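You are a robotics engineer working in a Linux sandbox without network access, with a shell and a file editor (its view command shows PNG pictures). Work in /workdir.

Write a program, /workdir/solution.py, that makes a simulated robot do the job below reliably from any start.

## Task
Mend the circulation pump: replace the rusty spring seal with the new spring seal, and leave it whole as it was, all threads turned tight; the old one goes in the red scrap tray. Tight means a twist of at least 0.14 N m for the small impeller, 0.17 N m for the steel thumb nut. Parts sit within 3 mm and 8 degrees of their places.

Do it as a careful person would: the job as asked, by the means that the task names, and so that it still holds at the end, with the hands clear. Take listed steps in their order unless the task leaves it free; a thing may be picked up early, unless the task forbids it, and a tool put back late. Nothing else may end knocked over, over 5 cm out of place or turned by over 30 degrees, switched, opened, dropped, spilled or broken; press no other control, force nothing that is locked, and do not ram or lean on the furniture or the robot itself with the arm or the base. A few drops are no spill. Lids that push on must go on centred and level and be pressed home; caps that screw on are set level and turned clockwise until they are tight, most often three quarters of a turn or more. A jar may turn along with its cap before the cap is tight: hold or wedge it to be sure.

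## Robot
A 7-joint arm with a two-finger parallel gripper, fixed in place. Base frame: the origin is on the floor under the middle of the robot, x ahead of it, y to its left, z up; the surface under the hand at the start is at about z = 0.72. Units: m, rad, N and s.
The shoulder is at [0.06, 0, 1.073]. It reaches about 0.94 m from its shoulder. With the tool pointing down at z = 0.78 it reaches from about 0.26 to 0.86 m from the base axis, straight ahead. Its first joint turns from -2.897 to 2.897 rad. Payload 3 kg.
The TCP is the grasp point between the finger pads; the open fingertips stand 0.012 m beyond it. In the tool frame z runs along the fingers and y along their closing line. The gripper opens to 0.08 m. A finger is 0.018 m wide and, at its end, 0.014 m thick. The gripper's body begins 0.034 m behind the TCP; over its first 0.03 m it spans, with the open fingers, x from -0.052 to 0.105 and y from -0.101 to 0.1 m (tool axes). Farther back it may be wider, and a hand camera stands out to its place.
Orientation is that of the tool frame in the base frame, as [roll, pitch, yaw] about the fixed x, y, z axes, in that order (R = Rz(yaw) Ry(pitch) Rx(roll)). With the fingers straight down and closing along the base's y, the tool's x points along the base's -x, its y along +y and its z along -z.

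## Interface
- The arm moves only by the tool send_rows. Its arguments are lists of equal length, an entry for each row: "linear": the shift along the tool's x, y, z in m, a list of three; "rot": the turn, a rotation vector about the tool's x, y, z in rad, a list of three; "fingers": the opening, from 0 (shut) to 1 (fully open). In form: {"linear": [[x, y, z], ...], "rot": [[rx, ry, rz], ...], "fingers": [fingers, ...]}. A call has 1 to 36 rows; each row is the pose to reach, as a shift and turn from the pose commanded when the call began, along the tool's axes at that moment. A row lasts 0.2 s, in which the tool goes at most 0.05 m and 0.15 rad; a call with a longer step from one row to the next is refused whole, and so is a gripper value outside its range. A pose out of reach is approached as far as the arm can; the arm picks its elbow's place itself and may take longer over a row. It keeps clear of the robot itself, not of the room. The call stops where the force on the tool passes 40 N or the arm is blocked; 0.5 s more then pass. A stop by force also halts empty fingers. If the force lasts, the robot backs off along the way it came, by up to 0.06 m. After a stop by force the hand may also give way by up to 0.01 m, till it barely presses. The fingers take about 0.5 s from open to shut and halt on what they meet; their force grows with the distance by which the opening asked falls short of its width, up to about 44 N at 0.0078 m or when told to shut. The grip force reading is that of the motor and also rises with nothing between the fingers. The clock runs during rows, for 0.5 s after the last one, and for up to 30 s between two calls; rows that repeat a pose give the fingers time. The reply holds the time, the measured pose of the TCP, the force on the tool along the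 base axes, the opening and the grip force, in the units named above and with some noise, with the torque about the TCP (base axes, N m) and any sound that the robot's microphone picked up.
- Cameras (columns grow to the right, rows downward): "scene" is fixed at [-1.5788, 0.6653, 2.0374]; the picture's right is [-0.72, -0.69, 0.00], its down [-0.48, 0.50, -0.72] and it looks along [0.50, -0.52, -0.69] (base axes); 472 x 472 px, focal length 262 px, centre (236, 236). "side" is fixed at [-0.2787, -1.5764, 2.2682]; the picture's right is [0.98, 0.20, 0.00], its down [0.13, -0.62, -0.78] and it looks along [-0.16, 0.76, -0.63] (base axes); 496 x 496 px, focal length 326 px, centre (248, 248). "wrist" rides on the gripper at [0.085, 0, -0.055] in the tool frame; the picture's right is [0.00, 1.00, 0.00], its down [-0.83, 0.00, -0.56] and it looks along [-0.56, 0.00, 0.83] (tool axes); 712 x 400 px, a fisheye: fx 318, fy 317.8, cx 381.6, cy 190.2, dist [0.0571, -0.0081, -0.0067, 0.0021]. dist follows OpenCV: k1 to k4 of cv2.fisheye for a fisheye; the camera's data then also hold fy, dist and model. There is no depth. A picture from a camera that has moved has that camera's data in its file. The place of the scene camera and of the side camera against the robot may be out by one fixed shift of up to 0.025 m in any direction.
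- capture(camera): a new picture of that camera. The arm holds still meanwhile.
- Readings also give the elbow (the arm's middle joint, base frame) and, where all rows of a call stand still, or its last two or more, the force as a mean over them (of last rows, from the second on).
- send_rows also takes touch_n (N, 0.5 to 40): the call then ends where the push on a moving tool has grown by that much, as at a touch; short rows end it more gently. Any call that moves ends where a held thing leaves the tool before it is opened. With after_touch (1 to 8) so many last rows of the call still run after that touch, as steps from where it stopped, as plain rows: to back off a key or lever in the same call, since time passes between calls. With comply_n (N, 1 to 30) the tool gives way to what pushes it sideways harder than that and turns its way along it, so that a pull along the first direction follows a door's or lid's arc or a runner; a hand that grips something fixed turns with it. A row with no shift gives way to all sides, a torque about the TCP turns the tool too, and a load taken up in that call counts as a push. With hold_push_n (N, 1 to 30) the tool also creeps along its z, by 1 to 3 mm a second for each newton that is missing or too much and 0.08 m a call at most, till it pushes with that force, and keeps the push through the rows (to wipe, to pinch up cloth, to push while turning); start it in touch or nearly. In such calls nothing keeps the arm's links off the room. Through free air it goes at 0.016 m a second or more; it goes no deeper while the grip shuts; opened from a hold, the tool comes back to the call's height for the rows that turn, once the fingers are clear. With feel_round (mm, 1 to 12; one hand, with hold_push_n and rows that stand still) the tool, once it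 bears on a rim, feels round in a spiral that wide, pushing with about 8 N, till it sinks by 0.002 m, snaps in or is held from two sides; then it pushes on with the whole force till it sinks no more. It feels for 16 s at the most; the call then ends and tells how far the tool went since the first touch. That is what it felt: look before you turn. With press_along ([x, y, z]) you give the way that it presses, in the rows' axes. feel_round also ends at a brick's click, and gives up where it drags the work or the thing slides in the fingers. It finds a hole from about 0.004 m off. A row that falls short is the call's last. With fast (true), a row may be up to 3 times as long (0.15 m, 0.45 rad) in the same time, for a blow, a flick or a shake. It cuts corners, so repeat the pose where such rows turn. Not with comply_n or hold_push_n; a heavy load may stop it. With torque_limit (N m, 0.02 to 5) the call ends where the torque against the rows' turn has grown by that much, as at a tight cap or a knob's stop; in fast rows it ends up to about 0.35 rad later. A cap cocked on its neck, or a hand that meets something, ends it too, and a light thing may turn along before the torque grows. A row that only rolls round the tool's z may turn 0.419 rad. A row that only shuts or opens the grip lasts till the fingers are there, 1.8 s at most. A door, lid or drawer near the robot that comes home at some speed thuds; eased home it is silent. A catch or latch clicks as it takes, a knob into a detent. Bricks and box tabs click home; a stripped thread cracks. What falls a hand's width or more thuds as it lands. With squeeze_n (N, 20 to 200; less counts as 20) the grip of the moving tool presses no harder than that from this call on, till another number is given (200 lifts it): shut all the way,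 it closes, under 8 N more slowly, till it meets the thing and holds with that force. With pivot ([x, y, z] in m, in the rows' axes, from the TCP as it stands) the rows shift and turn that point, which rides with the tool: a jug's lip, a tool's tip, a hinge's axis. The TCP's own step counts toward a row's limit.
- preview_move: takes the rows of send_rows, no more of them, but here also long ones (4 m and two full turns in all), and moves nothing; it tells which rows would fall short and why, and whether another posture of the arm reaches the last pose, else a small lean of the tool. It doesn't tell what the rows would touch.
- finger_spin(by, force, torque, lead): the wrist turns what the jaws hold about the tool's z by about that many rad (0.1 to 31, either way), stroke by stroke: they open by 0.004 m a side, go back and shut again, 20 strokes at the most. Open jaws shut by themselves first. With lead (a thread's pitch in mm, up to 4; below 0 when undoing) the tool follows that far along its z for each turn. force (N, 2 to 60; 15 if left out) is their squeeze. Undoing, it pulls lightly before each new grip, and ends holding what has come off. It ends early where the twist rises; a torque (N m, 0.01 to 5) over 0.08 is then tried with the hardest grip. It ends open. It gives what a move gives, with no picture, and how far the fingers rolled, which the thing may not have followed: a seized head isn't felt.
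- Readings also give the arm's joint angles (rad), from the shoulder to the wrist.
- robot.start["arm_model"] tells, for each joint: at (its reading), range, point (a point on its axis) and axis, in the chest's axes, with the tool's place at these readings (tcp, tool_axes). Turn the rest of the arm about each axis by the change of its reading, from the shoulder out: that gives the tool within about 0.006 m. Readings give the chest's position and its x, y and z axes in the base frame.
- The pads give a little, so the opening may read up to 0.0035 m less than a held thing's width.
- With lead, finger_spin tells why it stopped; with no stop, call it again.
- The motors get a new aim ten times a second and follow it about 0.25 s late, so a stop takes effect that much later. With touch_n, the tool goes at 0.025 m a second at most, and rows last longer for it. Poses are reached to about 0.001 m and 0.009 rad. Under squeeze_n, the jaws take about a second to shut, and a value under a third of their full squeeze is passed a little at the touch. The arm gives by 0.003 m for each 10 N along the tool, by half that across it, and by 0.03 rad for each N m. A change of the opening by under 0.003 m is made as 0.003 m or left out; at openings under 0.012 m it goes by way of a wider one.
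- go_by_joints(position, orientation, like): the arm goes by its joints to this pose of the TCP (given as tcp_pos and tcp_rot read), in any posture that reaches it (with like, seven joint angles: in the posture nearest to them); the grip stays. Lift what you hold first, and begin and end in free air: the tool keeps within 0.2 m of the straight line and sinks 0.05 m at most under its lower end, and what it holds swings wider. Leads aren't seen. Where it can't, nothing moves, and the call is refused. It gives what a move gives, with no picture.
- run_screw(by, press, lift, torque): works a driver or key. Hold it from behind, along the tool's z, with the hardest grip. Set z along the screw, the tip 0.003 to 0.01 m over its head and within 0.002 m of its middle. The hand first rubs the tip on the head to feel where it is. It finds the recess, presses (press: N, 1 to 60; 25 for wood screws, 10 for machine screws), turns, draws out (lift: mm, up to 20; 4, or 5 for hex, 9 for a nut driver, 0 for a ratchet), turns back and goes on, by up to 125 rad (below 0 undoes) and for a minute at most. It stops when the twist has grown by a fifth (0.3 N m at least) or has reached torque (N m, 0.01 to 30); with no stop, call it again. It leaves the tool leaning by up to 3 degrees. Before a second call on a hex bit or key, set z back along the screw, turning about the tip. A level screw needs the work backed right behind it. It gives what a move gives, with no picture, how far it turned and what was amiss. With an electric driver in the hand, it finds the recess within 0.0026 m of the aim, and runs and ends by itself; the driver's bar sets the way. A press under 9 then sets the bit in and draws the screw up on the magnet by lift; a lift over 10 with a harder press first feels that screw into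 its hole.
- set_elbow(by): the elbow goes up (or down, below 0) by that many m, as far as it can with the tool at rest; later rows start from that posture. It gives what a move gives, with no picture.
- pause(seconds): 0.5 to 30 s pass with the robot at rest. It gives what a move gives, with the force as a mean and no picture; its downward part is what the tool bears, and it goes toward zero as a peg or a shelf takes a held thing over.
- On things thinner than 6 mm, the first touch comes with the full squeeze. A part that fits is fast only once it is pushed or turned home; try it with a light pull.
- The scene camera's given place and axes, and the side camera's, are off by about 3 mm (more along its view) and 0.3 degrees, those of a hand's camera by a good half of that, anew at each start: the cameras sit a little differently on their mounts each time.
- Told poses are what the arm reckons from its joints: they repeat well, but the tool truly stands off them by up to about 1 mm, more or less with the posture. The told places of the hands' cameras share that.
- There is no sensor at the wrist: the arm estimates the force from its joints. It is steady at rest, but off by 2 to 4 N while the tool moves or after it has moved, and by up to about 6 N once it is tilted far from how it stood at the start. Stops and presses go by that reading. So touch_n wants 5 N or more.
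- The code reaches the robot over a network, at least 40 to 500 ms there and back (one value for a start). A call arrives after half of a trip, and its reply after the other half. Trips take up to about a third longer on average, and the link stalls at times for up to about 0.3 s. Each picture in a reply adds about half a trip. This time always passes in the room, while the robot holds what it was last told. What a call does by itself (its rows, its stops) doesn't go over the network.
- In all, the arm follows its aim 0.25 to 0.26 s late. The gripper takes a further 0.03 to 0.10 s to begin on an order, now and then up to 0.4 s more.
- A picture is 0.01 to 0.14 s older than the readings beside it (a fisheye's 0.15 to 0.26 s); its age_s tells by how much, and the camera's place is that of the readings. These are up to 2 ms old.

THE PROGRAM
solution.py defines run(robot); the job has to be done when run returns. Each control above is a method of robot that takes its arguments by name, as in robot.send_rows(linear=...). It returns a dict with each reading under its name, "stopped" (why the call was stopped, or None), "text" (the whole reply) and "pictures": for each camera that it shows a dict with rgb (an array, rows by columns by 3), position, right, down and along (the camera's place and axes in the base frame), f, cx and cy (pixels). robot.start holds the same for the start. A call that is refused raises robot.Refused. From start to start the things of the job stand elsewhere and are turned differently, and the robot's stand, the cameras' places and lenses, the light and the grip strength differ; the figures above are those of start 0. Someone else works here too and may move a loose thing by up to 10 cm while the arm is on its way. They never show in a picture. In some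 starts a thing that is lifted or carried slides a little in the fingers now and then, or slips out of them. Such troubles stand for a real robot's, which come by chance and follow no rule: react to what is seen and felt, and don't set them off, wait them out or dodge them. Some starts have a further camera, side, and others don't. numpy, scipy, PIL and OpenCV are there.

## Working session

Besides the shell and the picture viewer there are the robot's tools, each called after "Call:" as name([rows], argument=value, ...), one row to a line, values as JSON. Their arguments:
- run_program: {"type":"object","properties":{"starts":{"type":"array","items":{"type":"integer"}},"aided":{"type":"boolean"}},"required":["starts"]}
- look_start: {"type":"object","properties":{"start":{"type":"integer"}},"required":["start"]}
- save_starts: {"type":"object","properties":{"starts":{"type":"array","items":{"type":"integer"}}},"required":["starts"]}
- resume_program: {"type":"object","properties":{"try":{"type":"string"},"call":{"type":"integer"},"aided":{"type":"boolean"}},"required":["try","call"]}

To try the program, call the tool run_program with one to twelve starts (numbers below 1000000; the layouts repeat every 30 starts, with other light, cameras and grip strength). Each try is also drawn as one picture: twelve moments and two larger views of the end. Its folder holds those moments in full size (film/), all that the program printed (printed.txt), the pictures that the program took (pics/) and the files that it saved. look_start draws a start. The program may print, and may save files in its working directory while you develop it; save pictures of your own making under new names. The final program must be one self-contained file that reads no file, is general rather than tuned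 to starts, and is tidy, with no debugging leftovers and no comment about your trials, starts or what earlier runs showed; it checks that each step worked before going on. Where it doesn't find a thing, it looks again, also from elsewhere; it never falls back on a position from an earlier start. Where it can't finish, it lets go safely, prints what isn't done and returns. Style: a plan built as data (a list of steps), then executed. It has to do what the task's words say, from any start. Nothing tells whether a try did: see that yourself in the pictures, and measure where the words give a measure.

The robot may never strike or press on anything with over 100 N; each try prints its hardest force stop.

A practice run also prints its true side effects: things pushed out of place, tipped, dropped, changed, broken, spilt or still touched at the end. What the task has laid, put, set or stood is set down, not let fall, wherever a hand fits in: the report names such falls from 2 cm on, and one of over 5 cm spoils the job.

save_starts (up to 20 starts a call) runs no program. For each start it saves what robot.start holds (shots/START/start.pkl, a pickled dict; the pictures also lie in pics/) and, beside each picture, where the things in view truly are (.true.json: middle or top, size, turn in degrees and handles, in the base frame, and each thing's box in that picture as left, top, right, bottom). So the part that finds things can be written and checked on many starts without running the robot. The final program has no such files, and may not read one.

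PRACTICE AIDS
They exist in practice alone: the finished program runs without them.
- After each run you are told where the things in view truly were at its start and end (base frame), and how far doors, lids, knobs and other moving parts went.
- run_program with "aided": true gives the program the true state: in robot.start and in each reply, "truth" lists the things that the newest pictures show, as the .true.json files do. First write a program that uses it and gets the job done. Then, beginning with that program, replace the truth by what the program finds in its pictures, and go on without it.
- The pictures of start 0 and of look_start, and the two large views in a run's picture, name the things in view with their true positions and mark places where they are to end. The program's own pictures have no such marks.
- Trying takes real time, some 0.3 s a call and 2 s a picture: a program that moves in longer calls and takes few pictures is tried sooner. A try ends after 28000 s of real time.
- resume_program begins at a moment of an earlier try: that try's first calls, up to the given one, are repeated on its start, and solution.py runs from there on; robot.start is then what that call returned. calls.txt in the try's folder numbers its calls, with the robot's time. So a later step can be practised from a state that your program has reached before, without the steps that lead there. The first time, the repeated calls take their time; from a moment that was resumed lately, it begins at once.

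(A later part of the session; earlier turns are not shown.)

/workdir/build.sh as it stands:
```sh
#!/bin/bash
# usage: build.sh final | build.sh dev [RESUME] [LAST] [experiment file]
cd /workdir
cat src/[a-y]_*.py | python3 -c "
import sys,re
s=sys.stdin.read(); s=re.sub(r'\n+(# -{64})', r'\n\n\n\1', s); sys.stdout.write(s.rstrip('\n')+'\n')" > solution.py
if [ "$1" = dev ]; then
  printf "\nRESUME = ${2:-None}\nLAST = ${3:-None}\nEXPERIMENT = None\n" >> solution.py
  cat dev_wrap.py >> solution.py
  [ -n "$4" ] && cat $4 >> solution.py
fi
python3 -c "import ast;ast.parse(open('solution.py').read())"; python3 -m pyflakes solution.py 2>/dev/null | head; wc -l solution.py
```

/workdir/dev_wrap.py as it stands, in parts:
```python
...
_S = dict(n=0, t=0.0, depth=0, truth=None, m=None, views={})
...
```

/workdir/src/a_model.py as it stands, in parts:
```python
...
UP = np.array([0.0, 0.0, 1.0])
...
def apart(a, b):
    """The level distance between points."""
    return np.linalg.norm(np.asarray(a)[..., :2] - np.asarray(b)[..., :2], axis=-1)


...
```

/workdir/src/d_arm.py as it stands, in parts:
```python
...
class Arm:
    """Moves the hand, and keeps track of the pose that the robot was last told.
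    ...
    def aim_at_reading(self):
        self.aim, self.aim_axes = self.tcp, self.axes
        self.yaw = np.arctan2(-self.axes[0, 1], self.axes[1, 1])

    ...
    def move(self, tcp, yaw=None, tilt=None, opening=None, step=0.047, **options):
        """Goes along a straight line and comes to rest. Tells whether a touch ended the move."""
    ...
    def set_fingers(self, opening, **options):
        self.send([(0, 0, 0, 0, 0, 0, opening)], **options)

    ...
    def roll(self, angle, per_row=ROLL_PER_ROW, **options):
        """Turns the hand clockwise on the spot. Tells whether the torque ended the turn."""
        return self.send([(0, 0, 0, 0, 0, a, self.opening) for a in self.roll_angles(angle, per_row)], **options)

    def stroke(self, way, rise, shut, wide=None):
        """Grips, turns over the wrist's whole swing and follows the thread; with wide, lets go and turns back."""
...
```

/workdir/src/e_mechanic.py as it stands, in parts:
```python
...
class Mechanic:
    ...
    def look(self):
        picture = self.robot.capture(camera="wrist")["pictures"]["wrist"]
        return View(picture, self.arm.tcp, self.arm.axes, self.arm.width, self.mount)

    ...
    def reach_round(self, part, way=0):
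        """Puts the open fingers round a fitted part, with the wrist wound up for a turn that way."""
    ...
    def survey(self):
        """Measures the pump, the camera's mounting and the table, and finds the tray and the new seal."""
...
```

```bash
cd /workdir && awk '/==== 15/,/==== 18/' runs/018_start0/log.txt | sed -E 's/ +/ /g' | cut -c1-250; awk '/==== 22/,/==== 23/' runs/018_start0/log.txt | sed -E 's/ +/ /g' | cut -c1-250
```

```text
 174 413.6 ==== 15 put on new seal
 174 413.6 > put_on new seal
 174 413.6 > pick_up new seal
 174 413.6 > choose_hand new seal
 174 413.6 < choose_hand uv [-3.8,290.3,0.0] yaw -75 tilt 0
 175 417.9 . 12r d[-48.9,-97.6,101.6] rz1.30 f33 -> [348.3,447.0,828.2] w32.9 g0 F[-1, 1, 1] Tz0.04 J7 2.38
 176 419.0 . 2r d[0.0,-0.2,31.7] rz-0.00 f33 -> [348.0,447.1,797.2] w32.9 g0 F[-1, 0, 0] Tz0.04 J7 2.40
 177 419.0 picture
 177 419.0 > review 
 177 419.0 < review wear ring [55.3,257.2,0.0] est-true [-0.8,-0.2,0.4] tilt 0 yaw -45.0; impeller [79.3,388.2,0.0] est-true [0.6,-0.4,0.4] tilt 0 yaw 2.0; new seal [-4.8,290.8,0.0] est-true [-0.1,0.2,0.4] tilt 0 yaw 7.0
 177 419.0 > choose_hand new seal
 177 419.0 < choose_hand uv [-4.8,290.8,0.0] yaw -75 tilt 0
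 178 420.8 . 2r d[0.7,-1.0,0.1] rz-0.00 f33 -> [346.9,446.1,796.7] w32.9 g0 F[-2, 0, 1] Tz0.07 J7 2.39
 179 423.9 . 12r d[-0.1,0.0,51.9] rz-0.00 f33 {'touch_n': 6.0} -> [347.2,446.3,744.8] w32.9 g0 F[-1, 0, 0] Tz-0.02 J7 2.40
 180 426.0 . 7r d[-0.0,-0.0,8.0] rz-0.00 f33 {'touch_n': 6.0} -> [347.4,446.5,737.0] w32.9 g0 F[-2, 0, 0] Tz0.03 J7 2.40
 181 427.1 . 1r d[0.0,0.0,0.0] rz0.00 f15 -> [347.4,446.5,737.0] w21.7 g43 F[-2, 0, 0] Tz0.03 J7 2.40
 181 427.1 > note_hold new seal
 182 427.1 picture
 182 427.1 < note_hold True offset [0.2,-0.0,16.6] seen [-0.6,-0.7,16.6] turn 30.1 est-true [0.2,0.6,0.4] tilt 0 yaw 7.0
 182 427.1 > offer new seal
 183 428.9 . 4r d[0.0,0.0,-119.5] rz-0.00 f15 -> [347.0,446.2,856.3] w21.7 g44 F[-1, 0, -2] Tz-0.20 J7 2.36
 184 432.0 . 12r d[-282.1,-70.4,-0.3] rz-1.31 f15 -> [556.2,244.1,855.8] w21.7 g44 F[-1, 1, -1] Tz-0.01 J7 0.55
 185 433.1 . 2r d[0.1,0.0,8.2] rz-0.00 f15 -> [556.2,244.1,848.3] w21.7 g44 F[-1, 0, -1] Tz0.10 J7 0.55
 185 433.1 > recheck_hold new seal
 186 433.1 picture
 186 433.1 < recheck_hold True offset [0.2,0.0,16.3] seen [-0.6,-0.7,16.2] turn 30.1 est-true [0.1,-1.0,1.0] tilt 0 yaw 82.0
 187 434.5 . 2r d[0.1,0.0,0.4] rz0.00 f15 -> [556.1,244.0,847.4] w21.7 g43 F[-2, 1, -2] Tz0.14 J7 0.55
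 188 435.8 . 3r d[0.0,-0.0,6.7] rz0.00 f15 {'touch_n': 7.0} -> [556.0,244.0,841.2] w21.7 g43 F[-2, -1, 1] Tz0.24 J7 0.55
 189 438.4 . 16r d[0.0,-0.0,22.0] rz0.00 f15 {'touch_n': 7.0} -> [556.0,244.1,833.7] w21.7 g43 F[-1, -1, 0] Tz-0.04 J7 0.56 STOP stopped in row 9: the force on the tool changed by as much as was aske
 189 438.4 > recheck_hold new seal
 190 438.4 picture
 190 438.4 < recheck_hold True offset [0.2,0.0,16.1] seen [-0.6,-0.7,16.1] turn 30.1 est-true [-0.1,-1.0,0.6] tilt 1 yaw 82.0
 191 442.2 . 3r d[0.0,0.0,0.0] rz0.00 f15 {'hold_push_n': 8, 'feel_round': 4} -> [555.5,243.5,807.6] w21.7 g43 F[-1, 1, 1] Tz0.08 J7 0.58 STOP stopped in row 3: it sank and bears again, or is held from two sides; []
 191 442.2 < offer True h [-0.3,-0.4,0.1]
 192 444.5 . 9r d[-0.0,0.0,11.9] rz0.00 f15 {'touch_n': 22.0} -> [555.7,243.6,807.5] w21.7 g44 F[-2, 0, 0] Tz0.05 J7 0.58 STOP stopped in row 8: the force on the tool changed by as much as was aske
 193 445.4 . 1r d[0.0,0.0,0.0] rz0.00 f33 -> [555.6,243.6,807.4] w32.5 g0 F[-2, 1, 0] Tz0.04 J7 0.58
 193 445.4 > feel_top new seal
 194 446.5 . 2r d[0.0,-0.1,-37.9] rz0.00 f33 -> [556.2,243.8,845.4] w32.5 g0 F[-1, 1, 0] Tz0.08 J7 0.56
 195 447.6 . 2r d[-0.1,0.1,-6.0] rz0.00 f15 -> [555.9,243.8,851.0] w14.7 g0 F[-1, -1, -1] Tz-0.16 J7 0.55
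 196 448.7 . 2r d[0.1,0.0,-0.1] rz0.00 f15 -> [556.0,243.9,850.9] w14.7 g0 F[-1, -1, -2] Tz-0.19 J7 0.56
 197 450.2 . 4r d[-0.0,0.0,14.6] rz-0.00 f15 {'touch_n': 22.0} -> [556.0,244.0,836.4] w14.7 g0 F[-1, 0, 0] Tz0.11 J7 0.57
 198 454.9 . 22r d[-0.0,-0.0,30.0] rz-0.00 f15 {'touch_n': 22.0} -> [555.9,243.8,819.7] w14.7 g0 F[0, 0, -1] Tz-0.10 J7 0.58 STOP stopped in row 20: the force on the tool changed by as much as was ask
 199 456.1 . 2r d[0.0,0.0,-31.7] rz-0.00 f15 -> [555.7,243.4,851.2] w14.7 g0 F[0, 0, 2] Tz-0.05 J7 0.56
 199 456.1 < feel_top 0.3 mm
 199 456.1 ==== 16 put on impeller
 199 456.1 > put_on impeller
 199 456.1 > pick_up impeller
 199 456.1 > choose_hand impeller
 199 456.1 < choose_hand uv [79.3,388.2,0.0] yaw 0 tilt 0
 200 459.0 . 10r d[-78.8,388.4,5.8] rz-0.00 f40 -> [337.1,574.5,845.7] w39.5 g0 F[-1, -1, 0] Tz0.04 J7 1.28
 201 460.1 . 2r d[-0.1,-0.2,31.6] rz0.00 f40 -> [337.1,574.5,814.6] w39.5 g0 F[0, 0, 0] Tz0.01 J7 1.29
 202 460.1 picture
 202 460.1 > review 
 202 460.1 < review wear ring [56.9,256.1,0.0] est-true [1.0,0.2,0.4] tilt 0 yaw -45.0; impeller [80.7,387.0,0.0] est-true [2.5,-0.3,0.4] tilt 0 yaw 2.0
 202 460.1 > choose_hand impeller
 202 460.1 < choose_hand uv [80.7,387.0,0.0] yaw 0 tilt 0
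 203 461.9 . 2r d[-1.5,-1.3,0.2] rz0.00 f40 -> [339.0,574.4,814.4] w39.5 g0 F[-1, 1, -1] Tz-0.05 J7 1.29
 204 465.0 . 12r d[0.0,0.1,52.1] rz0.00 f40 {'touch_n': 6.0} -> [339.5,574.4,761.9] w39.5 g0 F[0, -2, 1] Tz0.13 J7 1.31
 205 467.1 . 7r d[-0.0,0.0,8.0] rz-0.00 f40 {'touch_n': 6.0} -> [339.6,574.2,754.6] w39.5 g0 F[-1, 1, 1] Tz0.11 J7 1.32
 206 468.1 . 1r d[0.0,0.0,0.0] rz0.00 f22 -> [339.6,574.2,754.7] w28.7 g35 F[-1, 1, 1] Tz0.10 J7 1.32
 206 468.1 > note_hold impeller
 207 468.1 picture
 207 468.1 < note_hold True offset [-0.3,0.0,34.3] seen [0.0,-0.1,34.3] turn -44.9 est-true [1.9,0.3,0.4] tilt 1 yaw 2.0
 207 468.1 > offer impeller
 208 470.2 . 5r d[0.0,-0.0,-146.8] rz-0.00 f22 -> [338.9,574.3,901.2] w28.7 g34 F[0, 0, -1] Tz-0.13 J7 1.25
 209 473.5 . 13r d[41.7,-201.3,0.1] rz-1.61 f22 -> [451.7,402.2,900.9] w28.7 g35 F[-2, 0, 0] Tz-0.13 J7 -0.62
 210 477.0 . 13r d[183.9,46.6,0.1] rz-1.49 f22 -> [555.3,243.4,900.7] w28.7 g35 F[0, 2, 0] Tz-0.14 J7 -2.40
 211 478.2 . 3r d[0.2,0.0,35.0] rz0.00 f22 -> [556.0,243.8,865.6] w28.7 g35 F[-1, 0, 1] Tz-0.09 J7 -2.34
 211 478.2 > recheck_hold impeller
 212 478.2 picture
 212 478.2 < recheck_hold True offset [-0.3,0.0,35.4] seen [0.0,-0.1,35.4] turn -44.9 est-true [-0.2,-1.4,-0.8] tilt 1 yaw 179.0
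 213 479.6 . 2r d[0.0,-0.1,-1.1] rz-0.11 f22 -> [555.7,244.0,866.7] w28.7 g35 F[0, -1, -1] Tz-0.22 J7 -2.44
 214 480.7 . 2r d[-0.0,0.0,2.4] rz-0.00 f22 {'touch_n': 7.0} -> [556.0,244.0,864.5] w28.7 g35 F[0, 1, -1] Tz-0.14 J7 -2.44
 215 484.4 . 16r d[-0.0,-0.0,22.0] rz0.00 f22 {'touch_n': 7.0} -> [555.5,243.0,845.6] w28.7 g35 F[-2, 0, 1] Tz0.06 J7 -2.41 STOP stopped in row 15: the force on the tool changed by as much as was ask
 215 484.4 < offer True h [-0.4,-0.9,2.8]
 216 485.5 . 2r d[-0.0,-0.0,0.7] rz0.00 f22 -> [555.5,243.0,845.6] w28.7 g35 F[-2, 0, 3] Tz0.07 J7 -2.41
 217 489.0 . 14r d[0.0,0.0,0.7] rz4.86 f22 -> [555.8,243.3,844.7] w28.7 g35 F[1, -1, 0] Tz0.00 J7 2.01
 218 489.9 . 1r d[0.0,0.0,0.0] rz0.00 f40 -> [555.5,243.6,844.6] w39.5 g0 F[-1, 1, -1] Tz0.04 J7 2.02
 218 489.9 > run_down impeller
 219 492.8 . 11r d[0.0,0.0,0.0] rz-4.47 f40 -> [555.6,243.9,844.4] w39.5 g0 F[0, 0, 1] Tz-0.09 J7 -2.06
 220 493.9 . 2r d[-0.0,-0.1,1.6] rz0.00 f40 -> [555.4,243.5,842.9] w39.5 g0 F[-1, 1, 0] Tz0.00 J7 -2.05
 221 500.4 . 26r d[0.0,0.0,1.1] rz-0.40 f40 -> [555.1,244.4,842.2] w40.3 g0 F[-2, -1, 6] Tz0.06 J7 -2.41
 222 506.9 . 27r d[0.0,0.0,0.8] rz-0.04 f40 -> [555.1,244.3,841.9] w40.3 g0 F[0, 1, 4] Tz-0.11 J7 -2.45
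 223 513.8 . 27r d[0.0,0.0,0.0] rz-0.00 f40 -> [555.5,244.5,841.7] w39.9 g0 F[0, 0, 3] Tz-0.03 J7 -2.46
 224 520.4 . 27r d[0.0,0.0,0.0] rz0.01 f40 -> [555.5,243.8,841.1] w40.3 g0 F[0, 0, 0] Tz-0.02 J7 -2.43
 225 526.9 . 27r d[0.0,0.0,0.0] rz-0.02 f40 -> [555.1,244.0,841.0] w39.9 g0 F[-1, 1, 1] Tz0.02 J7 -2.45
 225 526.9 > feel_top impeller
 226 528.1 . 2r d[-0.0,-0.0,-23.5] rz0.00 f40 -> [555.2,243.7,864.1] w39.9 g0 F[0, 0, 0] Tz-0.09 J7 -2.48
 227 529.2 . 2r d[0.2,0.1,-6.6] rz-0.00 f13 -> [555.2,244.1,870.6] w12.9 g0 F[1, 0, -2] Tz-0.08 J7 -2.49
 228 530.3 . 2r d[-0.0,0.2,-0.1] rz-0.00 f13 -> [555.2,244.1,870.6] w12.9 g0 F[1, 0, -2] Tz-0.08 J7 -2.49
 229 531.4 . 2r d[-0.0,0.4,-0.2] rz-0.00 f13 -> [556.2,243.4,870.8] w12.9 g0 F[-1, 0, 0] Tz0.00 J7 -2.50
 230 532.4 . 2r d[-0.0,-0.4,-0.1] rz0.00 f13 -> [556.2,243.4,870.9] w12.9 g0 F[-1, 0, 0] Tz0.00 J7 -2.50
 231 533.7 . 3r d[-0.0,-0.0,8.9] rz0.00 f13 {'touch_n': 7.0} -> [555.6,243.8,862.3] w12.9 g0 F[-2, 0, 1] Tz0.14 J7 -2.49
 232 536.8 . 14r d[-0.0,0.0,18.5] rz0.00 f13 {'touch_n': 7.0} -> [555.9,243.5,850.9] w12.9 g0 F[-1, 0, 1] Tz0.01 J7 -2.47 STOP stopped in row 12: the force on the tool changed by as much as was ask
 233 537.9 . 2r d[0.0,-0.0,-20.0] rz0.00 f13 -> [555.8,243.5,870.8] w12.9 g0 F[-2, 0, 0] Tz-0.11 J7 -2.50
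 233 537.9 < feel_top 0.5 mm
 233 537.9 ==== 17 tighten impeller
 233 537.9 > tighten impeller
 234 539.1 . 2r d[0.0,-0.2,6.0] rz0.05 f40 -> [555.5,243.9,865.1] w39.9 g0 F[-1, 2, 1] Tz-0.02 J7 -2.45
 235 540.1 . 2r d[-0.0,0.1,1.6] rz0.00 f40 -> [555.6,244.1,863.0] w39.9 g0 F[0, 1, 0] Tz0.08 J7 -2.44
 236 541.2 . 2r d[-0.1,0.1,-0.1] rz0.00 f40 -> [555.5,243.9,863.1] w39.9 g0 F[-2, 1, 1] Tz0.11 J7 -2.44
 237 543.1 . 6r d[0.0,0.0,21.9] rz-0.00 f40 {'touch_n': 6.0} -> [555.5,243.4,841.4] w39.9 g0 F[-1, 0, 1] Tz0.04 J7 -2.40
 238 544.2 . 1r d[0.0,0.0,0.0] rz0.00 f0 {'squeeze_n': 45} -> [555.6,243.2,841.5] w28.7 g44 F[-1, 0, 0] Tz0.06 J7 -2.40
 239 549.1 . 21r d[0.0,0.0,0.0] rz2.40 f0 -> [555.7,243.7,841.2] w29.0 g44 F[-1, 1, 2] Tz0.42 J7 -0.26
 240 550.2 . 1r d[0.0,0.0,0.0] rz0.00 f40 -> [555.7,243.7,841.2] w39.9 g0 F[-1, 1, 0] Tz0.02 J7 -0.24
 241 551.6 . 3r d[0.0,0.0,0.0] rz-1.00 f40 -> [555.8,243.7,841.4] w39.9 g0 F[0, 1, -1] Tz-0.12 J7 -1.15
 242 552.7 . 1r d[0.0,0.0,0.0] rz0.00 f0 -> [555.8,243.4,841.5] w29.0 g44 F[0, 0, -1] Tz-0.09 J7 -1.14
 243 553.7 . 31r d[0.0,0.0,0.0] rz0.90 f0 {'torque_limit': 0.21000000000000002} -> [555.8,243.3,841.5] w29.0 g44 F[0, 1, -1] Tz-0.28 J7 -1.14 STOP stopped in row 2: the torque grew by the amount asked; the commanded p
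 244 554.8 . 1r d[0.0,0.0,0.0] rz0.00 f40 {'squeeze_n': 200} -> [555.9,243.3,841.5] w39.9 g0 F[0, 1, -1] Tz-0.16 J7 -1.14
 244 554.8 ==== 18 put on wear ring
 365 826.7 ==== 22 put on rear nut
 365 826.7 > put_on rear nut
 365 826.7 > pick_up rear nut
 365 826.7 > choose_hand rear nut
 365 826.7 < choose_hand uv [56.7,-164.1,0.0] yaw 58 tilt 0
 366 828.0 . 2r d[-0.0,-0.0,-5.9] rz0.00 f0 -> [565.3,186.6,894.8] w0.0 g34 F[-1, 0, -1] Tz-0.11 J7 -2.52
 367 832.3 . 18r d[94.7,112.9,-0.1] rz2.10 f35 -> [711.6,167.6,894.3] w35.0 g0 F[-1, 0, 1] Tz0.03 J7 -0.64
 368 833.8 . 4r d[0.2,0.0,98.5] rz-0.00 f35 -> [711.2,167.6,795.5] w35.0 g0 F[-1, 0, 0] Tz-0.01 J7 -0.61
 369 833.8 picture
 369 833.8 > review 
 369 833.8 < review rear nut [56.6,-164.2,0.0] est-true [0.7,-0.5,0.4] tilt 0 yaw -64.0
 369 833.8 > choose_hand rear nut
 369 833.8 < choose_hand uv [56.6,-164.2,0.0] yaw 58 tilt 0
 370 835.4 . 2r d[0.2,-0.1,-0.1] rz0.00 f35 -> [711.2,167.5,795.7] w35.0 g0 F[-1, 0, 0] Tz-0.01 J7 -0.61
 371 838.5 . 12r d[-0.0,-0.1,51.9] rz0.00 f35 {'touch_n': 6.0} -> [711.7,167.3,744.3] w35.0 g0 F[0, 0, 1] Tz0.12 J7 -0.60
 372 840.6 . 7r d[0.0,0.0,8.0] rz-0.00 f35 {'touch_n': 6.0} -> [712.3,167.1,736.7] w35.0 g0 F[-1, -1, 1] Tz0.04 J7 -0.60
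 373 841.9 . 1r d[0.0,0.0,0.0] rz0.00 f17 -> [712.2,167.1,736.5] w23.8 g43 F[-2, -2, 2] Tz-0.04 J7 -0.59
 373 841.9 > note_hold rear nut
 374 841.9 picture
 374 841.9 < note_hold True offset [-0.6,0.0,16.1] seen [-1.0,-1.1,16.1] turn -102.5 est-true [0.1,-0.5,0.4] tilt 0 yaw -65.0
 374 841.9 > offer rear nut
 375 844.0 . 5r d[-0.0,-0.0,-149.5] rz-0.00 f17 -> [711.5,167.4,885.7] w23.8 g43 F[-1, 1, 0] Tz-0.07 J7 -0.63
 376 848.3 . 18r d[-139.6,86.2,0.0] rz-2.10 f17 -> [597.5,285.2,885.9] w23.8 g43 F[-1, 0, 1] Tz-0.03 J7 -2.29
 377 849.3 . 2r d[-0.1,-0.0,5.1] rz-0.00 f17 -> [597.5,285.6,880.2] w23.8 g43 F[-1, 0, 0] Tz0.11 J7 -2.29
 377 849.3 > recheck_hold rear nut
 378 849.3 picture
 378 849.3 < recheck_hold True offset [-0.6,0.0,16.1] seen [-1.0,-1.1,16.1] turn -102.5 est-true [0.1,-0.7,0.1] tilt 0 yaw 55.0
 379 850.9 . 3r d[-0.2,-0.0,-0.1] rz-0.16 f17 -> [597.4,285.1,880.7] w23.8 g43 F[-2, 0, -2] Tz0.19 J7 -2.43
 380 854.0 . 16r d[-0.0,-0.0,21.9] rz-0.00 f17 {'touch_n': 7.0} -> [597.5,284.6,866.4] w23.8 g44 F[-1, 0, 0] Tz0.21 J7 -2.42 STOP stopped in row 12: the force on the tool changed by as much as was ask
 380 854.0 > recheck_hold rear nut
 381 854.0 picture
 381 854.0 < recheck_hold True offset [-0.6,-0.0,16.2] seen [-1.0,-1.1,16.2] turn -102.5 est-true [0.2,-0.8,0.2] tilt 0 yaw 64.0
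 382 861.0 . 3r d[0.0,0.0,0.0] rz0.00 f17 {'hold_push_n': 8, 'feel_round': 4} -> [596.9,284.5,863.3] w23.8 g43 F[-1, -1, 0] Tz0.13 J7 -2.41 STOP stopped in row 3: it sank and bears again, or is held from two sides; []
 383 862.3 . 4r d[-0.0,-0.0,4.4] rz0.00 f17 {'touch_n': 7.0} -> [596.9,284.5,863.3] w23.8 g43 F[-1, -1, 0] Tz0.11 J7 -2.41 STOP stopped in row 3: the force on the tool changed by as much as was aske
 383 862.3 < offer True h [-0.1,-0.6,5.7]
 384 863.4 . 2r d[-0.0,-0.0,0.7] rz0.00 f17 -> [596.9,284.5,863.3] w23.8 g42 F[-2, -1, 2] Tz0.14 J7 -2.41
 385 866.9 . 14r d[0.0,0.0,0.7] rz4.86 f17 -> [596.7,284.7,862.3] w23.8 g43 F[-4, -1, 3] Tz0.16 J7 2.03
 386 868.4 . 1r d[0.0,0.0,0.0] rz0.00 f35 -> [596.7,284.7,862.3] w34.7 g0 F[-1, 0, 1] Tz0.09 J7 2.03
 386 868.4 > run_down rear nut
 387 871.3 . 11r d[0.0,0.0,0.0] rz-4.48 f35 -> [596.2,284.1,861.3] w34.7 g0 F[-1, 0, 1] Tz0.00 J7 -2.05
 388 872.4 . 2r d[-0.0,-0.2,0.5] rz-0.00 f35 -> [596.5,284.0,861.7] w34.7 g0 F[0, 0, 1] Tz-0.02 J7 -2.04
 389 878.5 . 26r d[0.0,0.0,0.8] rz-0.41 f35 -> [596.9,284.8,860.1] w34.7 g0 F[-1, 0, -1] Tz-0.01 J7 -2.42
 390 884.8 . 27r d[0.0,0.0,0.8] rz-0.03 f35 -> [596.3,285.0,859.9] w34.7 g0 F[-3, 1, 0] Tz-0.05 J7 -2.44
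 391 891.1 . 27r d[0.0,0.0,0.8] rz-0.01 f35 -> [597.0,284.0,858.6] w35.0 g0 F[1, -2, -1] Tz-0.02 J7 -2.45
 392 897.5 . 27r d[0.0,0.0,0.8] rz-0.00 f35 -> [596.9,284.1,858.2] w35.3 g0 F[0, 0, 1] Tz0.02 J7 -2.45
 393 904.0 . 27r d[0.0,0.0,0.8] rz0.00 f35 -> [596.5,284.3,856.7] w35.0 g0 F[0, 0, 0] Tz-0.03 J7 -2.45
 394 910.4 . 27r d[0.0,0.0,0.6] rz-0.00 f35 -> [596.7,284.7,856.2] w35.0 g0 F[-2, -1, 0] Tz0.02 J7 -2.44
 395 917.0 . 27r d[0.0,0.0,0.0] rz-0.01 f35 -> [596.7,284.8,857.1] w35.0 g0 F[-2, 1, 0] Tz-0.05 J7 -2.45
 396 923.4 . 27r d[0.0,0.0,0.0] rz0.00 f35 -> [596.4,284.4,856.7] w35.0 g0 F[-1, 0, -1] Tz-0.11 J7 -2.46
 396 923.4 > feel_top rear nut
 397 924.6 . 2r d[-0.1,-0.0,-23.5] rz0.00 f35 -> [596.4,284.7,880.1] w35.0 g0 F[-2, -1, 0] Tz-0.09 J7 -2.47
 398 925.7 . 2r d[0.2,0.0,-8.4] rz0.00 f0 -> [596.6,284.8,888.3] w0.0 g34 F[0, 1, -2] Tz0.08 J7 -2.48
 399 926.8 . 2r d[0.0,0.1,-0.1] rz0.00 f0 -> [596.8,284.8,888.2] w0.0 g34 F[0, 1, -1] Tz-0.06 J7 -2.47
 400 928.0 . 3r d[-0.0,-0.0,8.6] rz0.00 f0 {'touch_n': 7.0} -> [596.9,284.7,879.9] w0.0 g34 F[0, 1, 0] Tz0.13 J7 -2.46
 401 931.2 . 15r d[0.0,-0.0,20.3] rz-0.00 f0 {'touch_n': 7.0} -> [597.1,284.7,866.8] w0.0 g34 F[-2, -1, 1] Tz0.23 J7 -2.45 STOP stopped in row 12: the force on the tool changed by as much as was ask
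 402 932.3 . 2r d[-0.0,0.0,-21.9] rz-0.00 f0 -> [596.9,284.3,888.2] w0.0 g34 F[-1, 2, 1] Tz0.00 J7 -2.47
 402 932.3 < feel_top 0.4 mm
 402 932.3 ==== 23 tighten left nut
```

```bash
cd /workdir && awk '/==== 23/,/==== 27/' runs/018_start0/log.txt | sed -E 's/ +/ /g' | cut -c1-200 | grep -A5 "squeeze_n': 45"; grep -A1 "rz4.8" runs/018_start0/log.txt | sed -E 's/ +/ /g' | cut -c1-200; for r in 012 013 014; do echo $r; head -60 runs/${r}_start0/printed.txt | cut -c1-220; done
```

```text
 408 940.3 . 1r d[0.0,0.0,0.0] rz0.00 f0 {'squeeze_n': 45} -> [498.9,253.9,856.9] w23.8 g44 F[-1, -1, 1] Tz0.30 J7 -2.42
 409 945.2 . 21r d[0.0,0.0,0.0] rz2.40 f0 -> [498.6,253.6,856.6] w23.8 g44 F[-1, 1, -1] Tz0.41 J7 -0.24
 410 946.1 . 1r d[0.0,0.0,0.0] rz0.00 f35 -> [498.5,253.7,856.6] w35.0 g0 F[-1, 1, 0] Tz0.24 J7 -0.24
 411 947.4 . 3r d[0.0,0.0,0.0] rz-1.00 f35 -> [498.4,254.1,856.9] w35.0 g0 F[-1, 2, 0] Tz0.09 J7 -1.17
 412 948.5 . 1r d[0.0,0.0,0.0] rz0.00 f0 -> [498.4,253.6,856.8] w23.8 g44 F[0, 2, 0] Tz0.15 J7 -1.17
 413 949.5 . 31r d[0.0,0.0,0.0] rz0.90 f0 {'torque_limit': 0.24000000000000002} -> [498.6,253.6,856.8] w23.8 g44 F[-1, 1, 0] Tz-0.08 J7 -1.16 STOP stopped in row 2: the torque grew by the amount asked
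--
 420 959.4 . 1r d[0.0,0.0,0.0] rz0.00 f0 {'squeeze_n': 45} -> [566.2,186.6,857.1] w23.8 g44 F[-1, 0, 0] Tz0.06 J7 -2.36
 421 964.3 . 21r d[0.0,0.0,0.0] rz2.40 f0 -> [565.9,186.8,856.8] w23.8 g44 F[-3, 0, 1] Tz0.34 J7 -0.17
 422 965.2 . 1r d[0.0,0.0,0.0] rz0.00 f35 -> [565.9,186.8,856.8] w34.7 g0 F[-3, 1, 1] Tz0.00 J7 -0.16
 423 966.5 . 3r d[0.0,0.0,0.0] rz-1.00 f35 -> [565.5,187.3,856.9] w34.7 g0 F[-1, 2, 0] Tz-0.17 J7 -1.08
 424 967.6 . 1r d[0.0,0.0,0.0] rz0.00 f0 -> [565.3,186.8,856.8] w23.8 g44 F[-2, -2, 1] Tz-0.11 J7 -1.08
 425 968.7 . 31r d[0.0,0.0,0.0] rz0.90 f0 {'torque_limit': 0.24000000000000002} -> [565.4,186.5,856.8] w23.8 g44 F[-1, 0, 1] Tz-0.13 J7 -1.06 STOP stopped in row 3: the torque grew by the amount asked
--
 432 979.6 . 1r d[0.0,0.0,0.0] rz0.00 f0 {'squeeze_n': 45} -> [597.0,284.6,857.2] w23.8 g44 F[-1, -2, 0] Tz0.15 J7 -2.30
 433 984.5 . 21r d[0.0,0.0,0.0] rz2.40 f0 -> [596.8,284.8,857.1] w23.8 g44 F[1, 2, 0] Tz0.40 J7 -0.14
 434 985.4 . 1r d[0.0,0.0,0.0] rz0.00 f35 -> [596.8,284.7,857.0] w34.7 g0 F[0, 1, -1] Tz-0.02 J7 -0.14
 435 986.7 . 3r d[0.0,0.0,0.0] rz-1.00 f35 -> [596.6,285.0,857.2] w34.7 g0 F[-1, 1, 0] Tz-0.14 J7 -1.03
 436 987.8 . 1r d[0.0,0.0,0.0] rz0.00 f0 -> [596.4,284.7,857.2] w23.4 g44 F[-1, 4, 0] Tz-0.05 J7 -1.03
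 437 989.8 . 31r d[0.0,0.0,0.0] rz0.90 f0 {'torque_limit': 0.24000000000000002} -> [596.4,284.8,857.2] w23.4 g44 F[-1, 0, -1] Tz-0.22 J7 -0.94 STOP stopped in row 5: the torque grew by the amount aske
 217 489.0 . 14r d[0.0,0.0,0.7] rz4.86 f22 -> [555.8,243.3,844.7] w28.7 g35 F[1, -1, 0] Tz0.00 J7 2.01
 218 489.9 . 1r d[0.0,0.0,0.0] rz0.00 f40 -> [555.5,243.6,844.6] w39.5 g0 F[-1, 1, -1] Tz0.04 J7 2.02
--
 309 659.1 . 14r d[0.0,0.0,0.7] rz4.86 f17 -> [498.9,253.3,861.7] w23.4 g39 F[0, 2, 0] Tz0.13 J7 2.18
 310 660.0 . 1r d[0.0,0.0,0.0] rz0.00 f35 -> [498.9,253.3,861.7] w34.7 g0 F[0, 2, 0] Tz0.11 J7 2.19
--
 345 757.4 . 14r d[0.0,0.0,0.7] rz4.87 f17 -> [565.6,186.4,862.2] w23.8 g39 F[-4, -2, 0] Tz0.24 J7 2.12
 346 758.5 . 1r d[0.0,0.0,0.0] rz0.00 f35 -> [566.4,187.4,861.0] w34.7 g0 F[0, 0, 0] Tz0.16 J7 2.12
--
 385 866.9 . 14r d[0.0,0.0,0.7] rz4.86 f17 -> [596.7,284.7,862.3] w23.8 g43 F[-4, -1, 3] Tz0.16 J7 2.03
 386 868.4 . 1r d[0.0,0.0,0.0] rz0.00 f35 -> [596.7,284.7,862.3] w34.7 g0 F[-1, 0, 1] Tz0.09 J7 2.03
012
[([0.555, 0.246, 0.846], [0.83, 0.862], -120.0, 1)]
imp touch [0.5564, 0.2438, 0.8458] [([0.555, 0.244, 0.827], [0.811, 0.842], 50.0, 0)]
0 None [([0.555, 0.244, 0.826], [0.81, 0.841], 123.0, 0)]
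1 None [([0.555, 0.244, 0.825], [0.809, 0.84], -163.0, 0)]
2 None [([0.555, 0.244, 0.824], [0.808, 0.839], -90.0, 0)]
['fingers rolled: 3.735', 'strokes: 3', 'stopped: the twist at the wrist rose to the torque asked for'] [([0.555, 0.244, 0.823], [0.807, 0.838], 51.0, 0)]
[([0.555, 0.245, 0.847], [0.843, 0.852], -45.0, 0), ([0.261, 0.5, 0.732], [0.724, 0.74], -134.0, 0)]
ring touch [0.5555, 0.244, 0.8497] [([0.555, 0.245, 0.841], [0.836, 0.846], -45.0, 2), ([0.261, 0.5, 0.732], [0.724, 0.74], -134.0, 0)]
[([0.555, 0.244, 0.832], [0.827, 0.836], -44.0, 0), ([0.261, 0.5, 0.732], [0.724, 0.74], -134.0, 0)]
[([0.552, 0.243, 0.848], [0.808, 0.888], -45.0, 0)]
housing touch [0.556, 0.2441, 0.8613] [([0.553, 0.242, 0.828], [0.788, 0.868], -45.0, 0)]
housing touch [0.5564, 0.2442, 0.8612] [([0.553, 0.242, 0.828], [0.788, 0.868], -45.0, 0)]
[([0.553, 0.242, 0.828], [0.788, 0.868], -45.0, 0)]
[]
nut touch [0.4983, 0.2543, 0.8577] []
0 None [0.23, 0.03, 0.0] []
4 stopped in row 23: the force on the tool passed its limit at 45 N (the readings are from after the stop); the commanded pose is now the measured one [0.11, 0.1, -0.08] []
['fingers rolled: 2.356', 'strokes: 4', 'stopped: the twist at the wrist rose to the torque asked for'] []
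[([0.564, 0.187, 0.863], [0.857, 0.87], -143.0, 0)]
nut touch [0.5659, 0.1863, 0.8631] [([0.565, 0.187, 0.853], [0.847, 0.86], -142.0, 0)]
0 None [-0.11, -0.18, 0.0] [([0.565, 0.187, 0.853], [0.846, 0.859], -67.0, 0)]
4 stopped in row 8: the torque grew by the amount asked; the commanded pose is now the measured one [0.0, -0.02, 0.09] [([0.565, 0.187, 0.85], [0.843, 0.856], 22.0, 0)]
  twist -0.801 [0.05, 0.03, -0.08] 
  twist -0.824 [0.22, -0.08, -0.06] 
  twist -0.852 [0.11, -0.04, -0.12] 
  twist -0.892 [0.14, -0.09, 0.01] 
  twist -0.941 [0.22, -0.11, -0.02] [([0.565, 0.187, 0.85], [0.843, 0.856], 14.0, 0)]
[([0.595, 0.285, 0.864], [0.857, 0.87], -144.0, 0)]
nut touch [0.5977, 0.2848, 0.8628] [([0.596, 0.285, 0.853], [0.847, 0.86], -144.0, 0)]
0 None [-0.16, -0.29, -0.12] [([0.596, 0.285, 0.853], [0.846, 0.859], -71.0, 0)]
6 None [0.15, -0.02, -0.04] [([0.596, 0.285, 0.848], [0.841, 0.854], 10.0, 0)]
7 None [-0.15, 0.01, -0.16] [([0.596, 0.285, 0.847], [0.841, 0.854], -176.0, 0)]
8 None [-0.02, 0.18, -0.11] [([0.596, 0.285, 0.847], [0.841, 0.854], -180.0, 0)]
  twist -0.661 [0.04, 0.09, 0.25] 
  twist -0.68 [0.31, 0.01, 0.45] 
  twist -0.705 [0.41, -0.02, 0.41] 
  twist -0.747 [0.18, -0.04, 0.49] 
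  twist -0.798 [0.16, 0.01, 0.48] [([0.596, 0.285, 0.847], [0.841, 0.854], 174.0, 0)]
013
impeller 0.025 0.02 22.1 0.42 None [51.0]
impeller 0.025 0.03 21.6 0.24 None 
impeller 0.025 0.05 22.2 0.27 None 
impeller 0.025 0.1 21.6 0.27 None [49.0]
impeller 0.025 0.3 21.6 0.35 None 
impeller 0.025 1.0 21.9 0.08 None [48.0]
impeller 0.022 0.02 42.9 0.57 None [48.0]
impeller 0.022 0.03 42.3 0.3 None 
impeller 0.022 0.05 43.5 0.31 None 
impeller 0.022 0.1 42.9 0.4 None [48.0]
impeller 0.022 0.3 42.7 0.31 None 
impeller 0.022 1.0 43.2 0.51 None [48.0]
impeller 0.0 0.02 43.7 0.62 None [48.0]
impeller 0.0 0.03 43.4 0.65 None 
impeller 0.0 0.05 43.1 0.4 None 
impeller 0.0 0.1 43.9 0.39 None [48.0]
impeller 0.0 0.3 43.8 0.69 None 
impeller 0.0 1.0 43.3 0.35 None [48.0]
-x 0 0.05 stud tip in tool frame [-0.0557  0.0003 -0.0502] True
-x 0 0.07 stud tip in tool frame [-0.0553  0.     -0.0696] True
-x 0 0.09 stud tip in tool frame [-0.0556 -0.0005 -0.0905] True
-x 0 0.112 stud tip in tool frame [-0.0605  0.0004 -0.1111] True
-x 0.06 0.07 stud tip in tool frame [-0.0206  0.0602 -0.0708] False
-x 0.06 0.112 stud tip in tool frame [-0.0258  0.0596 -0.1127] True
-x -0.06 0.112 stud tip in tool frame [-0.0362 -0.0596 -0.1121] True
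+y 0 0.045 stud tip in tool frame [ 0.0003  0.1035 -0.0451] True
+y 0 0.112 stud tip in tool frame [-0.0002  0.1122 -0.1092] True
+x 0 0.04 stud tip in tool frame [ 0.0211 -0.0001 -0.0396] False
+x 0 0.05 stud tip in tool frame [ 0.0986  0.0001 -0.0494] True
+x 0 0.07 stud tip in tool frame [ 1.124e-01 -1.000e-04 -6.970e-02] True
Traceback (most recent call last):
  File "solution.py", line 124, in run
    a.move(S + o*far + w*s + Z*(0.852 - h), down(np.radians(yaw)), hold=1)
    ~~~~~~^^^^^^^^^^^^^^^^^^^^^^^^^^^^^^^^^^^^^^^^^^^^^^^^^^^^^^^^^^^^^^^^
  File "solution.py", line 30, in move
    if rep['stopped'] and 'as was asked' not in rep['stopped']: raise RuntimeError(rep['stopped'])
                                                                ^^^^^^^^^^^^^^^^^^^^^^^^^^^^^^^^^^
RuntimeError: stopped in row 3: the force on the tool passed its limit at 40 N (the readings are from after the stop); the commanded pose is now the measured one
014
nut 0.02 0.02 21.9 0.01 None [174.0]
nut 0.02 0.03 22.0 -0.01 None 
nut 0.02 0.05 22.0 0.17 None 
nut 0.02 0.1 23.0 0.1 None [173.0]
nut 0.02 0.3 21.7 0.14 None 
nut 0.02 1.0 21.4 -0.22 None [173.0]
nut 0.0 0.02 43.6 0.1 None [173.0]
nut 0.0 0.03 44.0 0.18 None 
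nut 0.0 0.05 44.2 0.24 None 
nut 0.0 0.1 44.1 0.31 None [171.0]
nut 0.0 0.3 44.1 0.13 None 
nut 0.0 1.0 44.0 0.21 None [167.0]
['fingers rolled: 6.039', 'strokes: 5', 'stopped: the twist at the wrist rose to the torque asked for'] [([0.596, 0.285, 0.847], [0.841, 0.854], 167.0, 0), ([0.579, 0.137, 0.726], [0.72, 0.733], 43.0, 0), ([0.565, 0.187,
nut 0.02 0.02 22.2 0.22 None [-169.0]
nut 0.02 0.03 21.9 0.15 None 
nut 0.02 0.05 20.2 0.24 None 
nut 0.02 0.1 21.5 0.03 None [-170.0]
nut 0.02 0.3 22.4 0.19 None 
nut 0.02 1.0 22.2 -0.04 None [-170.0]
nut 0.0 0.02 43.8 0.08 None [-170.0]
nut 0.0 0.03 44.0 0.13 None 
nut 0.0 0.05 43.7 0.02 None 
nut 0.0 0.1 44.1 0.01 None [-172.0]
nut 0.0 0.3 43.9 0.13 None 
nut 0.0 1.0 43.3 0.24 None [-177.0]
```

```bash
cd /workdir && cat > ex10.py <<'E'
def _ex(m):
    m.survey(); a = m.arm; part = m.parts["left nut"]; kind = part.kind
    last = {}
    rd = Arm.read
    def read(self, reply): last.update(reply); rd(self, reply)
    Arm.read = read
    def nut():
        m.look(); t = min((t for t in _S["truth"] if "nut" in t["name"]), key=lambda t: apart(t["centre"], part.home)); return t["yaw"], t["foot_top_z"][0]
    def series(name):
        out = []
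        for _ in range(6): a.roll(0.4, 0.1); out.append(last["ft_torque"][2])
        g = last["grip_force"]; a.set_fingers(kind.opening); print(name, out, round(np.mean(out), 2), "open", last["ft_torque"][2], "g", g, nut())
        a.roll(-a.SWING - a.wrist)
    def spin(name, **k):
        t = last["time_s"]; r = m.robot.finger_spin(**k); a.read(r); a.aim_at_reading(); a.opening = a.width
        print(name, r["text"].split("\n")[-3:], round(r["time_s"] - t, 1), "J7", round(a.wrist, 2), "w", a.width, nut()); a.set_fingers(kind.opening); a.roll(-a.SWING - a.wrist); a.move(part.pose[:3] + kind.grip * UP)
    def limit(name):
        a.roll(0.3); a.set_fingers(0.0); w = a.wrist; r = a.roll(0.9, 0.03, torque_limit=0.24); print(name, r, round(a.wrist - w, 2)); a.set_fingers(kind.opening); a.roll(-a.SWING - a.wrist)
    m.reach_round(part, 1); print("at first", nut())
    series("free"); series("free")
    spin("spin tight", by=4, torque=0.24, lead=1.0)
    a.set_fingers(0.0); series("tight"); a.set_fingers(0.0); series("tight"); limit("limit tight")
    a.roll(a.SWING - a.wrist)
    for _ in range(2): a.stroke(-1, 0.0008, kind.width - 0.008, kind.opening)
    a.roll(-a.SWING - a.wrist); print("loosened", nut())
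    a.set_fingers(0.0); series("loose"); limit("limit loose"); limit("limit loose")
    spin("spin loose", by=12, torque=0.24, lead=1.0)
    spin("spin again", by=4, torque=0.24, lead=1.0)
    a.set_fingers(0.0); series("after spin")
EXPERIMENT = _ex
E
./build.sh dev None None ex10.py
```

```text
1366 solution.py
```

Call:
run_program(starts=[0,20,18,22], aided=true)

```text
start 0: the program ran to its end; ended at 262 s after 114 calls; force stops 0; side effects: none; picture: runs/020_start0/film.png
truly, at the start (base frame, m): new spring seal middle [0.347, 0.446, 0.728], turned 7.0 degrees; small pump housing middle [0.553, 0.241, 0.828], turned -45.0 degrees; steel thumb nut middle [0.596, 0.285, 0.847], turned -45.0 degrees; steel thumb nut middle [0.498, 0.254, 0.847], turned -45.0 degrees; steel thumb nut middle [0.565, 0.187, 0.847], turned -45.0 degrees; red scrap tray top [0.265, 0.503, 0.724], turned 46.0 degrees; pump leaflet middle [0.63, 0.465, 0.853], turned -49.0 degrees; red scrap tray middle [0.265, 0.503, 0.735], turned 46.0 degrees
truly, at the end (base frame, m): new spring seal middle [0.347, 0.446, 0.728], turned 7.0 degrees; small pump housing middle [0.553, 0.241, 0.828], turned -45.0 degrees; steel thumb nut middle [0.596, 0.285, 0.847], turned -45.0 degrees; steel thumb nut middle [0.498, 0.254, 0.847], turned -84.0 degrees; steel thumb nut middle [0.565, 0.187, 0.847], turned -45.0 degrees; red scrap tray top [0.265, 0.503, 0.724], turned 46.0 degrees; pump leaflet middle [0.63, 0.465, 0.853], turned -49.0 degrees; red scrap tray middle [0.265, 0.503, 0.735], turned 46.0 degrees
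at first (-45.0, 0.841)
free [0.09, 0.09, -0.14, -0.06, -0.17, -0.07] -0.04 open -0.07 g 0.0 (-45.0, 0.841)
free [-0.13, 0.0, 0.01, -0.05, -0.04, -0.16] -0.06 open -0.16 g 0.1 (-45.0, 0.841)
spin tight ['fingers rolled: 1.03', 'strokes: 2', 'stopped: the twist at the wrist rose to the torque asked for'] 15.6 J7 -1.64 w 0.0371 (-69.0, 0.841)
tight [0.42, 0.06, 0.17, 0.1, 0.26, 0.3] 0.22 open -0.03 g 44.3 (-84.0, 0.841)
tight [0.24, 0.17, 0.19, 0.08, 0.43, 0.18] 0.22 open 0.0 g 44.1 (-86.0, 0.841)
limit tight True 0.01
loosened (86.0, 0.842)
loose [-0.16, -0.03, -0.17, -0.1, -0.03, -0.13] -0.1 open 0.01 g 44.0 (-52.0, 0.842)
limit loose True 0.53
limit loose False 0.84
spin loose ['fingers rolled: 8.639', 'strokes: 5', 'stopped: the twist at the wrist rose to the torque asked for'] 39.1 J7 -0.03 w 0.0378 (-71.0, 0.841)
spin again ['chest axes: [[1.0, 0.0, 0.0], [0.0, 1.0, 0.0], [0.0, 0.0, 1.0]]', 'fingers rolled: 3.997', 'strokes: 3'] 18.3 J7 1.54 w 0.0381 (-72.0, 0.841)
after spin [0.38, 0.25, 0.46, 0.12, 0.54, 0.48] 0.37 open 0.19 g 43.8 (-84.0, 0.841)

start 20: the program ran to its end; ended at 236 s after 116 calls; force stops 0; side effects: none; picture: runs/020_start20/film.png
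truly, at the start (base frame, m): new spring seal middle [0.366, 0.478, 0.728], turned 20.0 degrees; small pump housing middle [0.623, 0.312, 0.828], turned -45.0 degrees; steel thumb nut middle [0.569, 0.325, 0.847], turned -45.0 degrees; steel thumb nut middle [0.636, 0.258, 0.847], turned -45.0 degrees; red scrap tray top [0.544, 0.458, 0.724], turned 63.0 degrees
truly, at the end (base frame, m): new spring seal middle [0.366, 0.478, 0.728], turned 20.0 degrees; small pump housing middle [0.623, 0.312, 0.828], turned -45.0 degrees; steel thumb nut middle [0.667, 0.356, 0.847], turned -45.0 degrees; steel thumb nut middle [0.569, 0.325, 0.847], turned -80.0 degrees; steel thumb nut middle [0.636, 0.258, 0.847], turned -45.0 degrees; red scrap tray top [0.544, 0.458, 0.724], turned 63.0 degrees; red scrap tray middle [0.544, 0.458, 0.735], turned 63.0 degrees; pump leaflet middle [0.63, 0.674, 0.853], turned -44.0 degrees
at first (-45.0, 0.841)
free [0.09, 0.14, 0.01, 0.05, 0.08, 0.07] 0.07 open 0.05 g 0.1 (-45.0, 0.841)
free [0.13, -0.03, 0.03, 0.14, 0.11, 0.1] 0.08 open 0.1 g 0.1 (-45.0, 0.841)
spin tight ['chest axes: [[1.0, 0.0, 0.0], [0.0, 1.0, 0.0], [0.0, 0.0, 1.0]]', 'fingers rolled: 3.997', 'strokes: 2'] 10.2 J7 1.51 w 0.0381 (-69.0, 0.841)
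tight [0.23, 0.16, 0.29, 0.18, 0.23, 0.33] 0.24 open 0.05 g 42.9 (-80.0, 0.841)
tight [0.25, 0.24, 0.29, 0.21, 0.25, 0.24] 0.25 open 0.09 g 42.9 (-82.0, 0.841)
limit tight True 0.02
loosened (73.0, 0.842)
loose [0.01, 0.08, 0.02, 0.02, 0.04, 0.0] 0.03 open -0.11 g 43.2 (-65.0, 0.842)
limit loose False 0.81
limit loose False 0.81
spin loose ['fingers rolled: 6.493', 'strokes: 5', 'stopped: the twist at the wrist rose to the torque asked for'] 36.8 J7 -0.17 w 0.0378 (-68.0, 0.841)
spin again ['chest axes: [[1.0, 0.0, 0.0], [0.0, 1.0, 0.0], [0.0, 0.0, 1.0]]', 'fingers rolled: 3.997', 'strokes: 2'] 11.7 J7 1.4 w 0.0381 (-70.0, 0.841)
after spin [0.45, 0.35, 0.38, 0.29, 0.42, 0.44] 0.39 open 0.2 g 42.8 (-80.0, 0.841)

start 18: the program ran to its end; ended at 265 s after 114 calls; force stops 0; side effects: none; picture: runs/020_start18/film.png
truly, at the start (base frame, m): new spring seal middle [0.36, 0.473, 0.728], turned -115.0 degrees; small pump housing middle [0.553, 0.383, 0.828], turned -45.0 degrees; steel thumb nut middle [0.596, 0.426, 0.847], turned -45.0 degrees; steel thumb nut middle [0.498, 0.395, 0.847], turned -45.0 degrees; steel thumb nut middle [0.565, 0.328, 0.847], turned -45.0 degrees; red scrap tray top [0.387, 0.65, 0.724], turned -49.0 degrees
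truly, at the end (base frame, m): new spring seal middle [0.36, 0.473, 0.728], turned -115.0 degrees; small pump housing middle [0.553, 0.383, 0.828], turned -45.0 degrees; steel thumb nut middle [0.596, 0.426, 0.847], turned -45.0 degrees; steel thumb nut middle [0.498, 0.395, 0.847], turned -79.0 degrees; steel thumb nut middle [0.565, 0.328, 0.847], turned -45.0 degrees; red scrap tray top [0.387, 0.65, 0.724], turned -49.0 degrees; red scrap tray middle [0.387, 0.65, 0.735], turned -49.0 degrees; pump leaflet middle [0.605, 0.686, 0.853], turned -49.0 degrees
at first (-45.0, 0.841)
free [0.01, 0.02, -0.03, 0.01, 0.0, -0.04] -0.0 open -0.05 g 0.0 (-45.0, 0.841)
free [-0.01, 0.02, 0.01, 0.02, 0.0, 0.0] 0.01 open -0.03 g 0.0 (-45.0, 0.841)
spin tight ['chest axes: [[1.0, 0.0, 0.0], [0.0, 1.0, 0.0], [0.0, 0.0, 1.0]]', 'fingers rolled: 3.997', 'strokes: 2'] 11.1 J7 1.59 w 0.0379 (-68.0, 0.841)
tight [0.27, 0.04, 0.34, 0.19, 0.17, 0.06] 0.18 open -0.05 g 41.7 (-80.0, 0.841)
tight [0.03, 0.28, 0.16, 0.21, 0.24, 0.19] 0.19 open -0.01 g 42.1 (-81.0, 0.841)
limit tight True 0.02
loosened (84.0, 0.842)
loose [0.08, -0.11, 0.01, 0.01, -0.05, 0.04] -0.0 open 0.01 g 41.6 (-54.0, 0.842)
limit loose False 0.82
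limit loose False 0.81
spin loose ['fingers rolled: 6.126', 'strokes: 4', 'stopped: the twist at the wrist rose to the torque asked for'] 28.3 J7 0.43 w 0.0379 (-72.0, 0.841)
spin again ['chest axes: [[1.0, 0.0, 0.0], [0.0, 1.0, 0.0], [0.0, 0.0, 1.0]]', 'fingers rolled: 3.997', 'strokes: 5'] 29.8 J7 1.58 w 0.0379 (-73.0, 0.841)
after spin [0.32, 0.06, 0.11, 0.11, 0.15, 0.03] 0.13 open 0.02 g 42.3 (-79.0, 0.841)

start 22: the program ran to its end; ended at 22 s after 15 calls; force stops 0; side effects: none; picture: runs/020_start22/film.png
truly, at the start (base frame, m): new spring seal middle [0.43, 0.404, 0.728], turned 98.0 degrees; small pump housing middle [0.588, 0.277, 0.828], turned -45.0 degrees; steel thumb nut middle [0.632, 0.32, 0.847], turned -45.0 degrees; steel thumb nut middle [0.533, 0.289, 0.847], turned -45.0 degrees; steel thumb nut middle [0.601, 0.222, 0.847], turned -45.0 degrees; red scrap tray top [0.384, 0.566, 0.724], turned -51.0 degrees
truly, at the end (base frame, m): new spring seal middle [0.43, 0.404, 0.728], turned 98.0 degrees; small pump housing middle [0.588, 0.277, 0.828], turned -45.0 degrees; steel thumb nut middle [0.632, 0.32, 0.847], turned -45.0 degrees; steel thumb nut middle [0.533, 0.289, 0.847], turned -45.0 degrees; steel thumb nut middle [0.601, 0.222, 0.847], turned -45.0 degrees; red scrap tray top [0.384, 0.566, 0.724], turned -51.0 degrees; pump leaflet middle [0.683, 0.524, 0.853], turned -42.0 degrees; red scrap tray middle [0.384, 0.566, 0.735], turned -51.0 degrees
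Traceback (most recent call last):
  File "solution.py", line 1328, in run
    if EXPERIMENT: return EXPERIMENT(m)
                          ~~~~~~~~~~^^^
  File "solution.py", line 1338, in _ex
    m.survey(); a = m.arm; part = m.parts["left nut"]; kind = part.kind
    ~~~~~~~~^^
  File "solution.py", line 1297, in g
    s = f"pump {_mm(m.bench.pump[:3])} {np.degrees(m.bench.pump[3]):.1f} mount {_mm(m.mount)} span {_mm(m.bench.span)} tray {_mm(local(m.bench.pump, m.bench.tray[:3]))} seal {_mm(local(m.bench.pump, m.parts['new seal'].pose[:3]))} housing spot {_mm(local(m.bench.pump, m.parts['housing'].spot))}"
                                                                                                                                                                                                                                                         ~~~~~^^^^^^^^^^^^^^^^^^^^^^^^^^^^^^^^^^^^^^^
  File "solution.py", line 134, in local
    return (np.asarray(points) - pose[:3]) @ Rotation.from_euler("z", pose[3]).as_matrix()
            ~~~~~~~~~~~~~~~~~~~^~~~~~~~~~
TypeError: unsupported operand type(s) for -: 'NoneType' and 'float'
```

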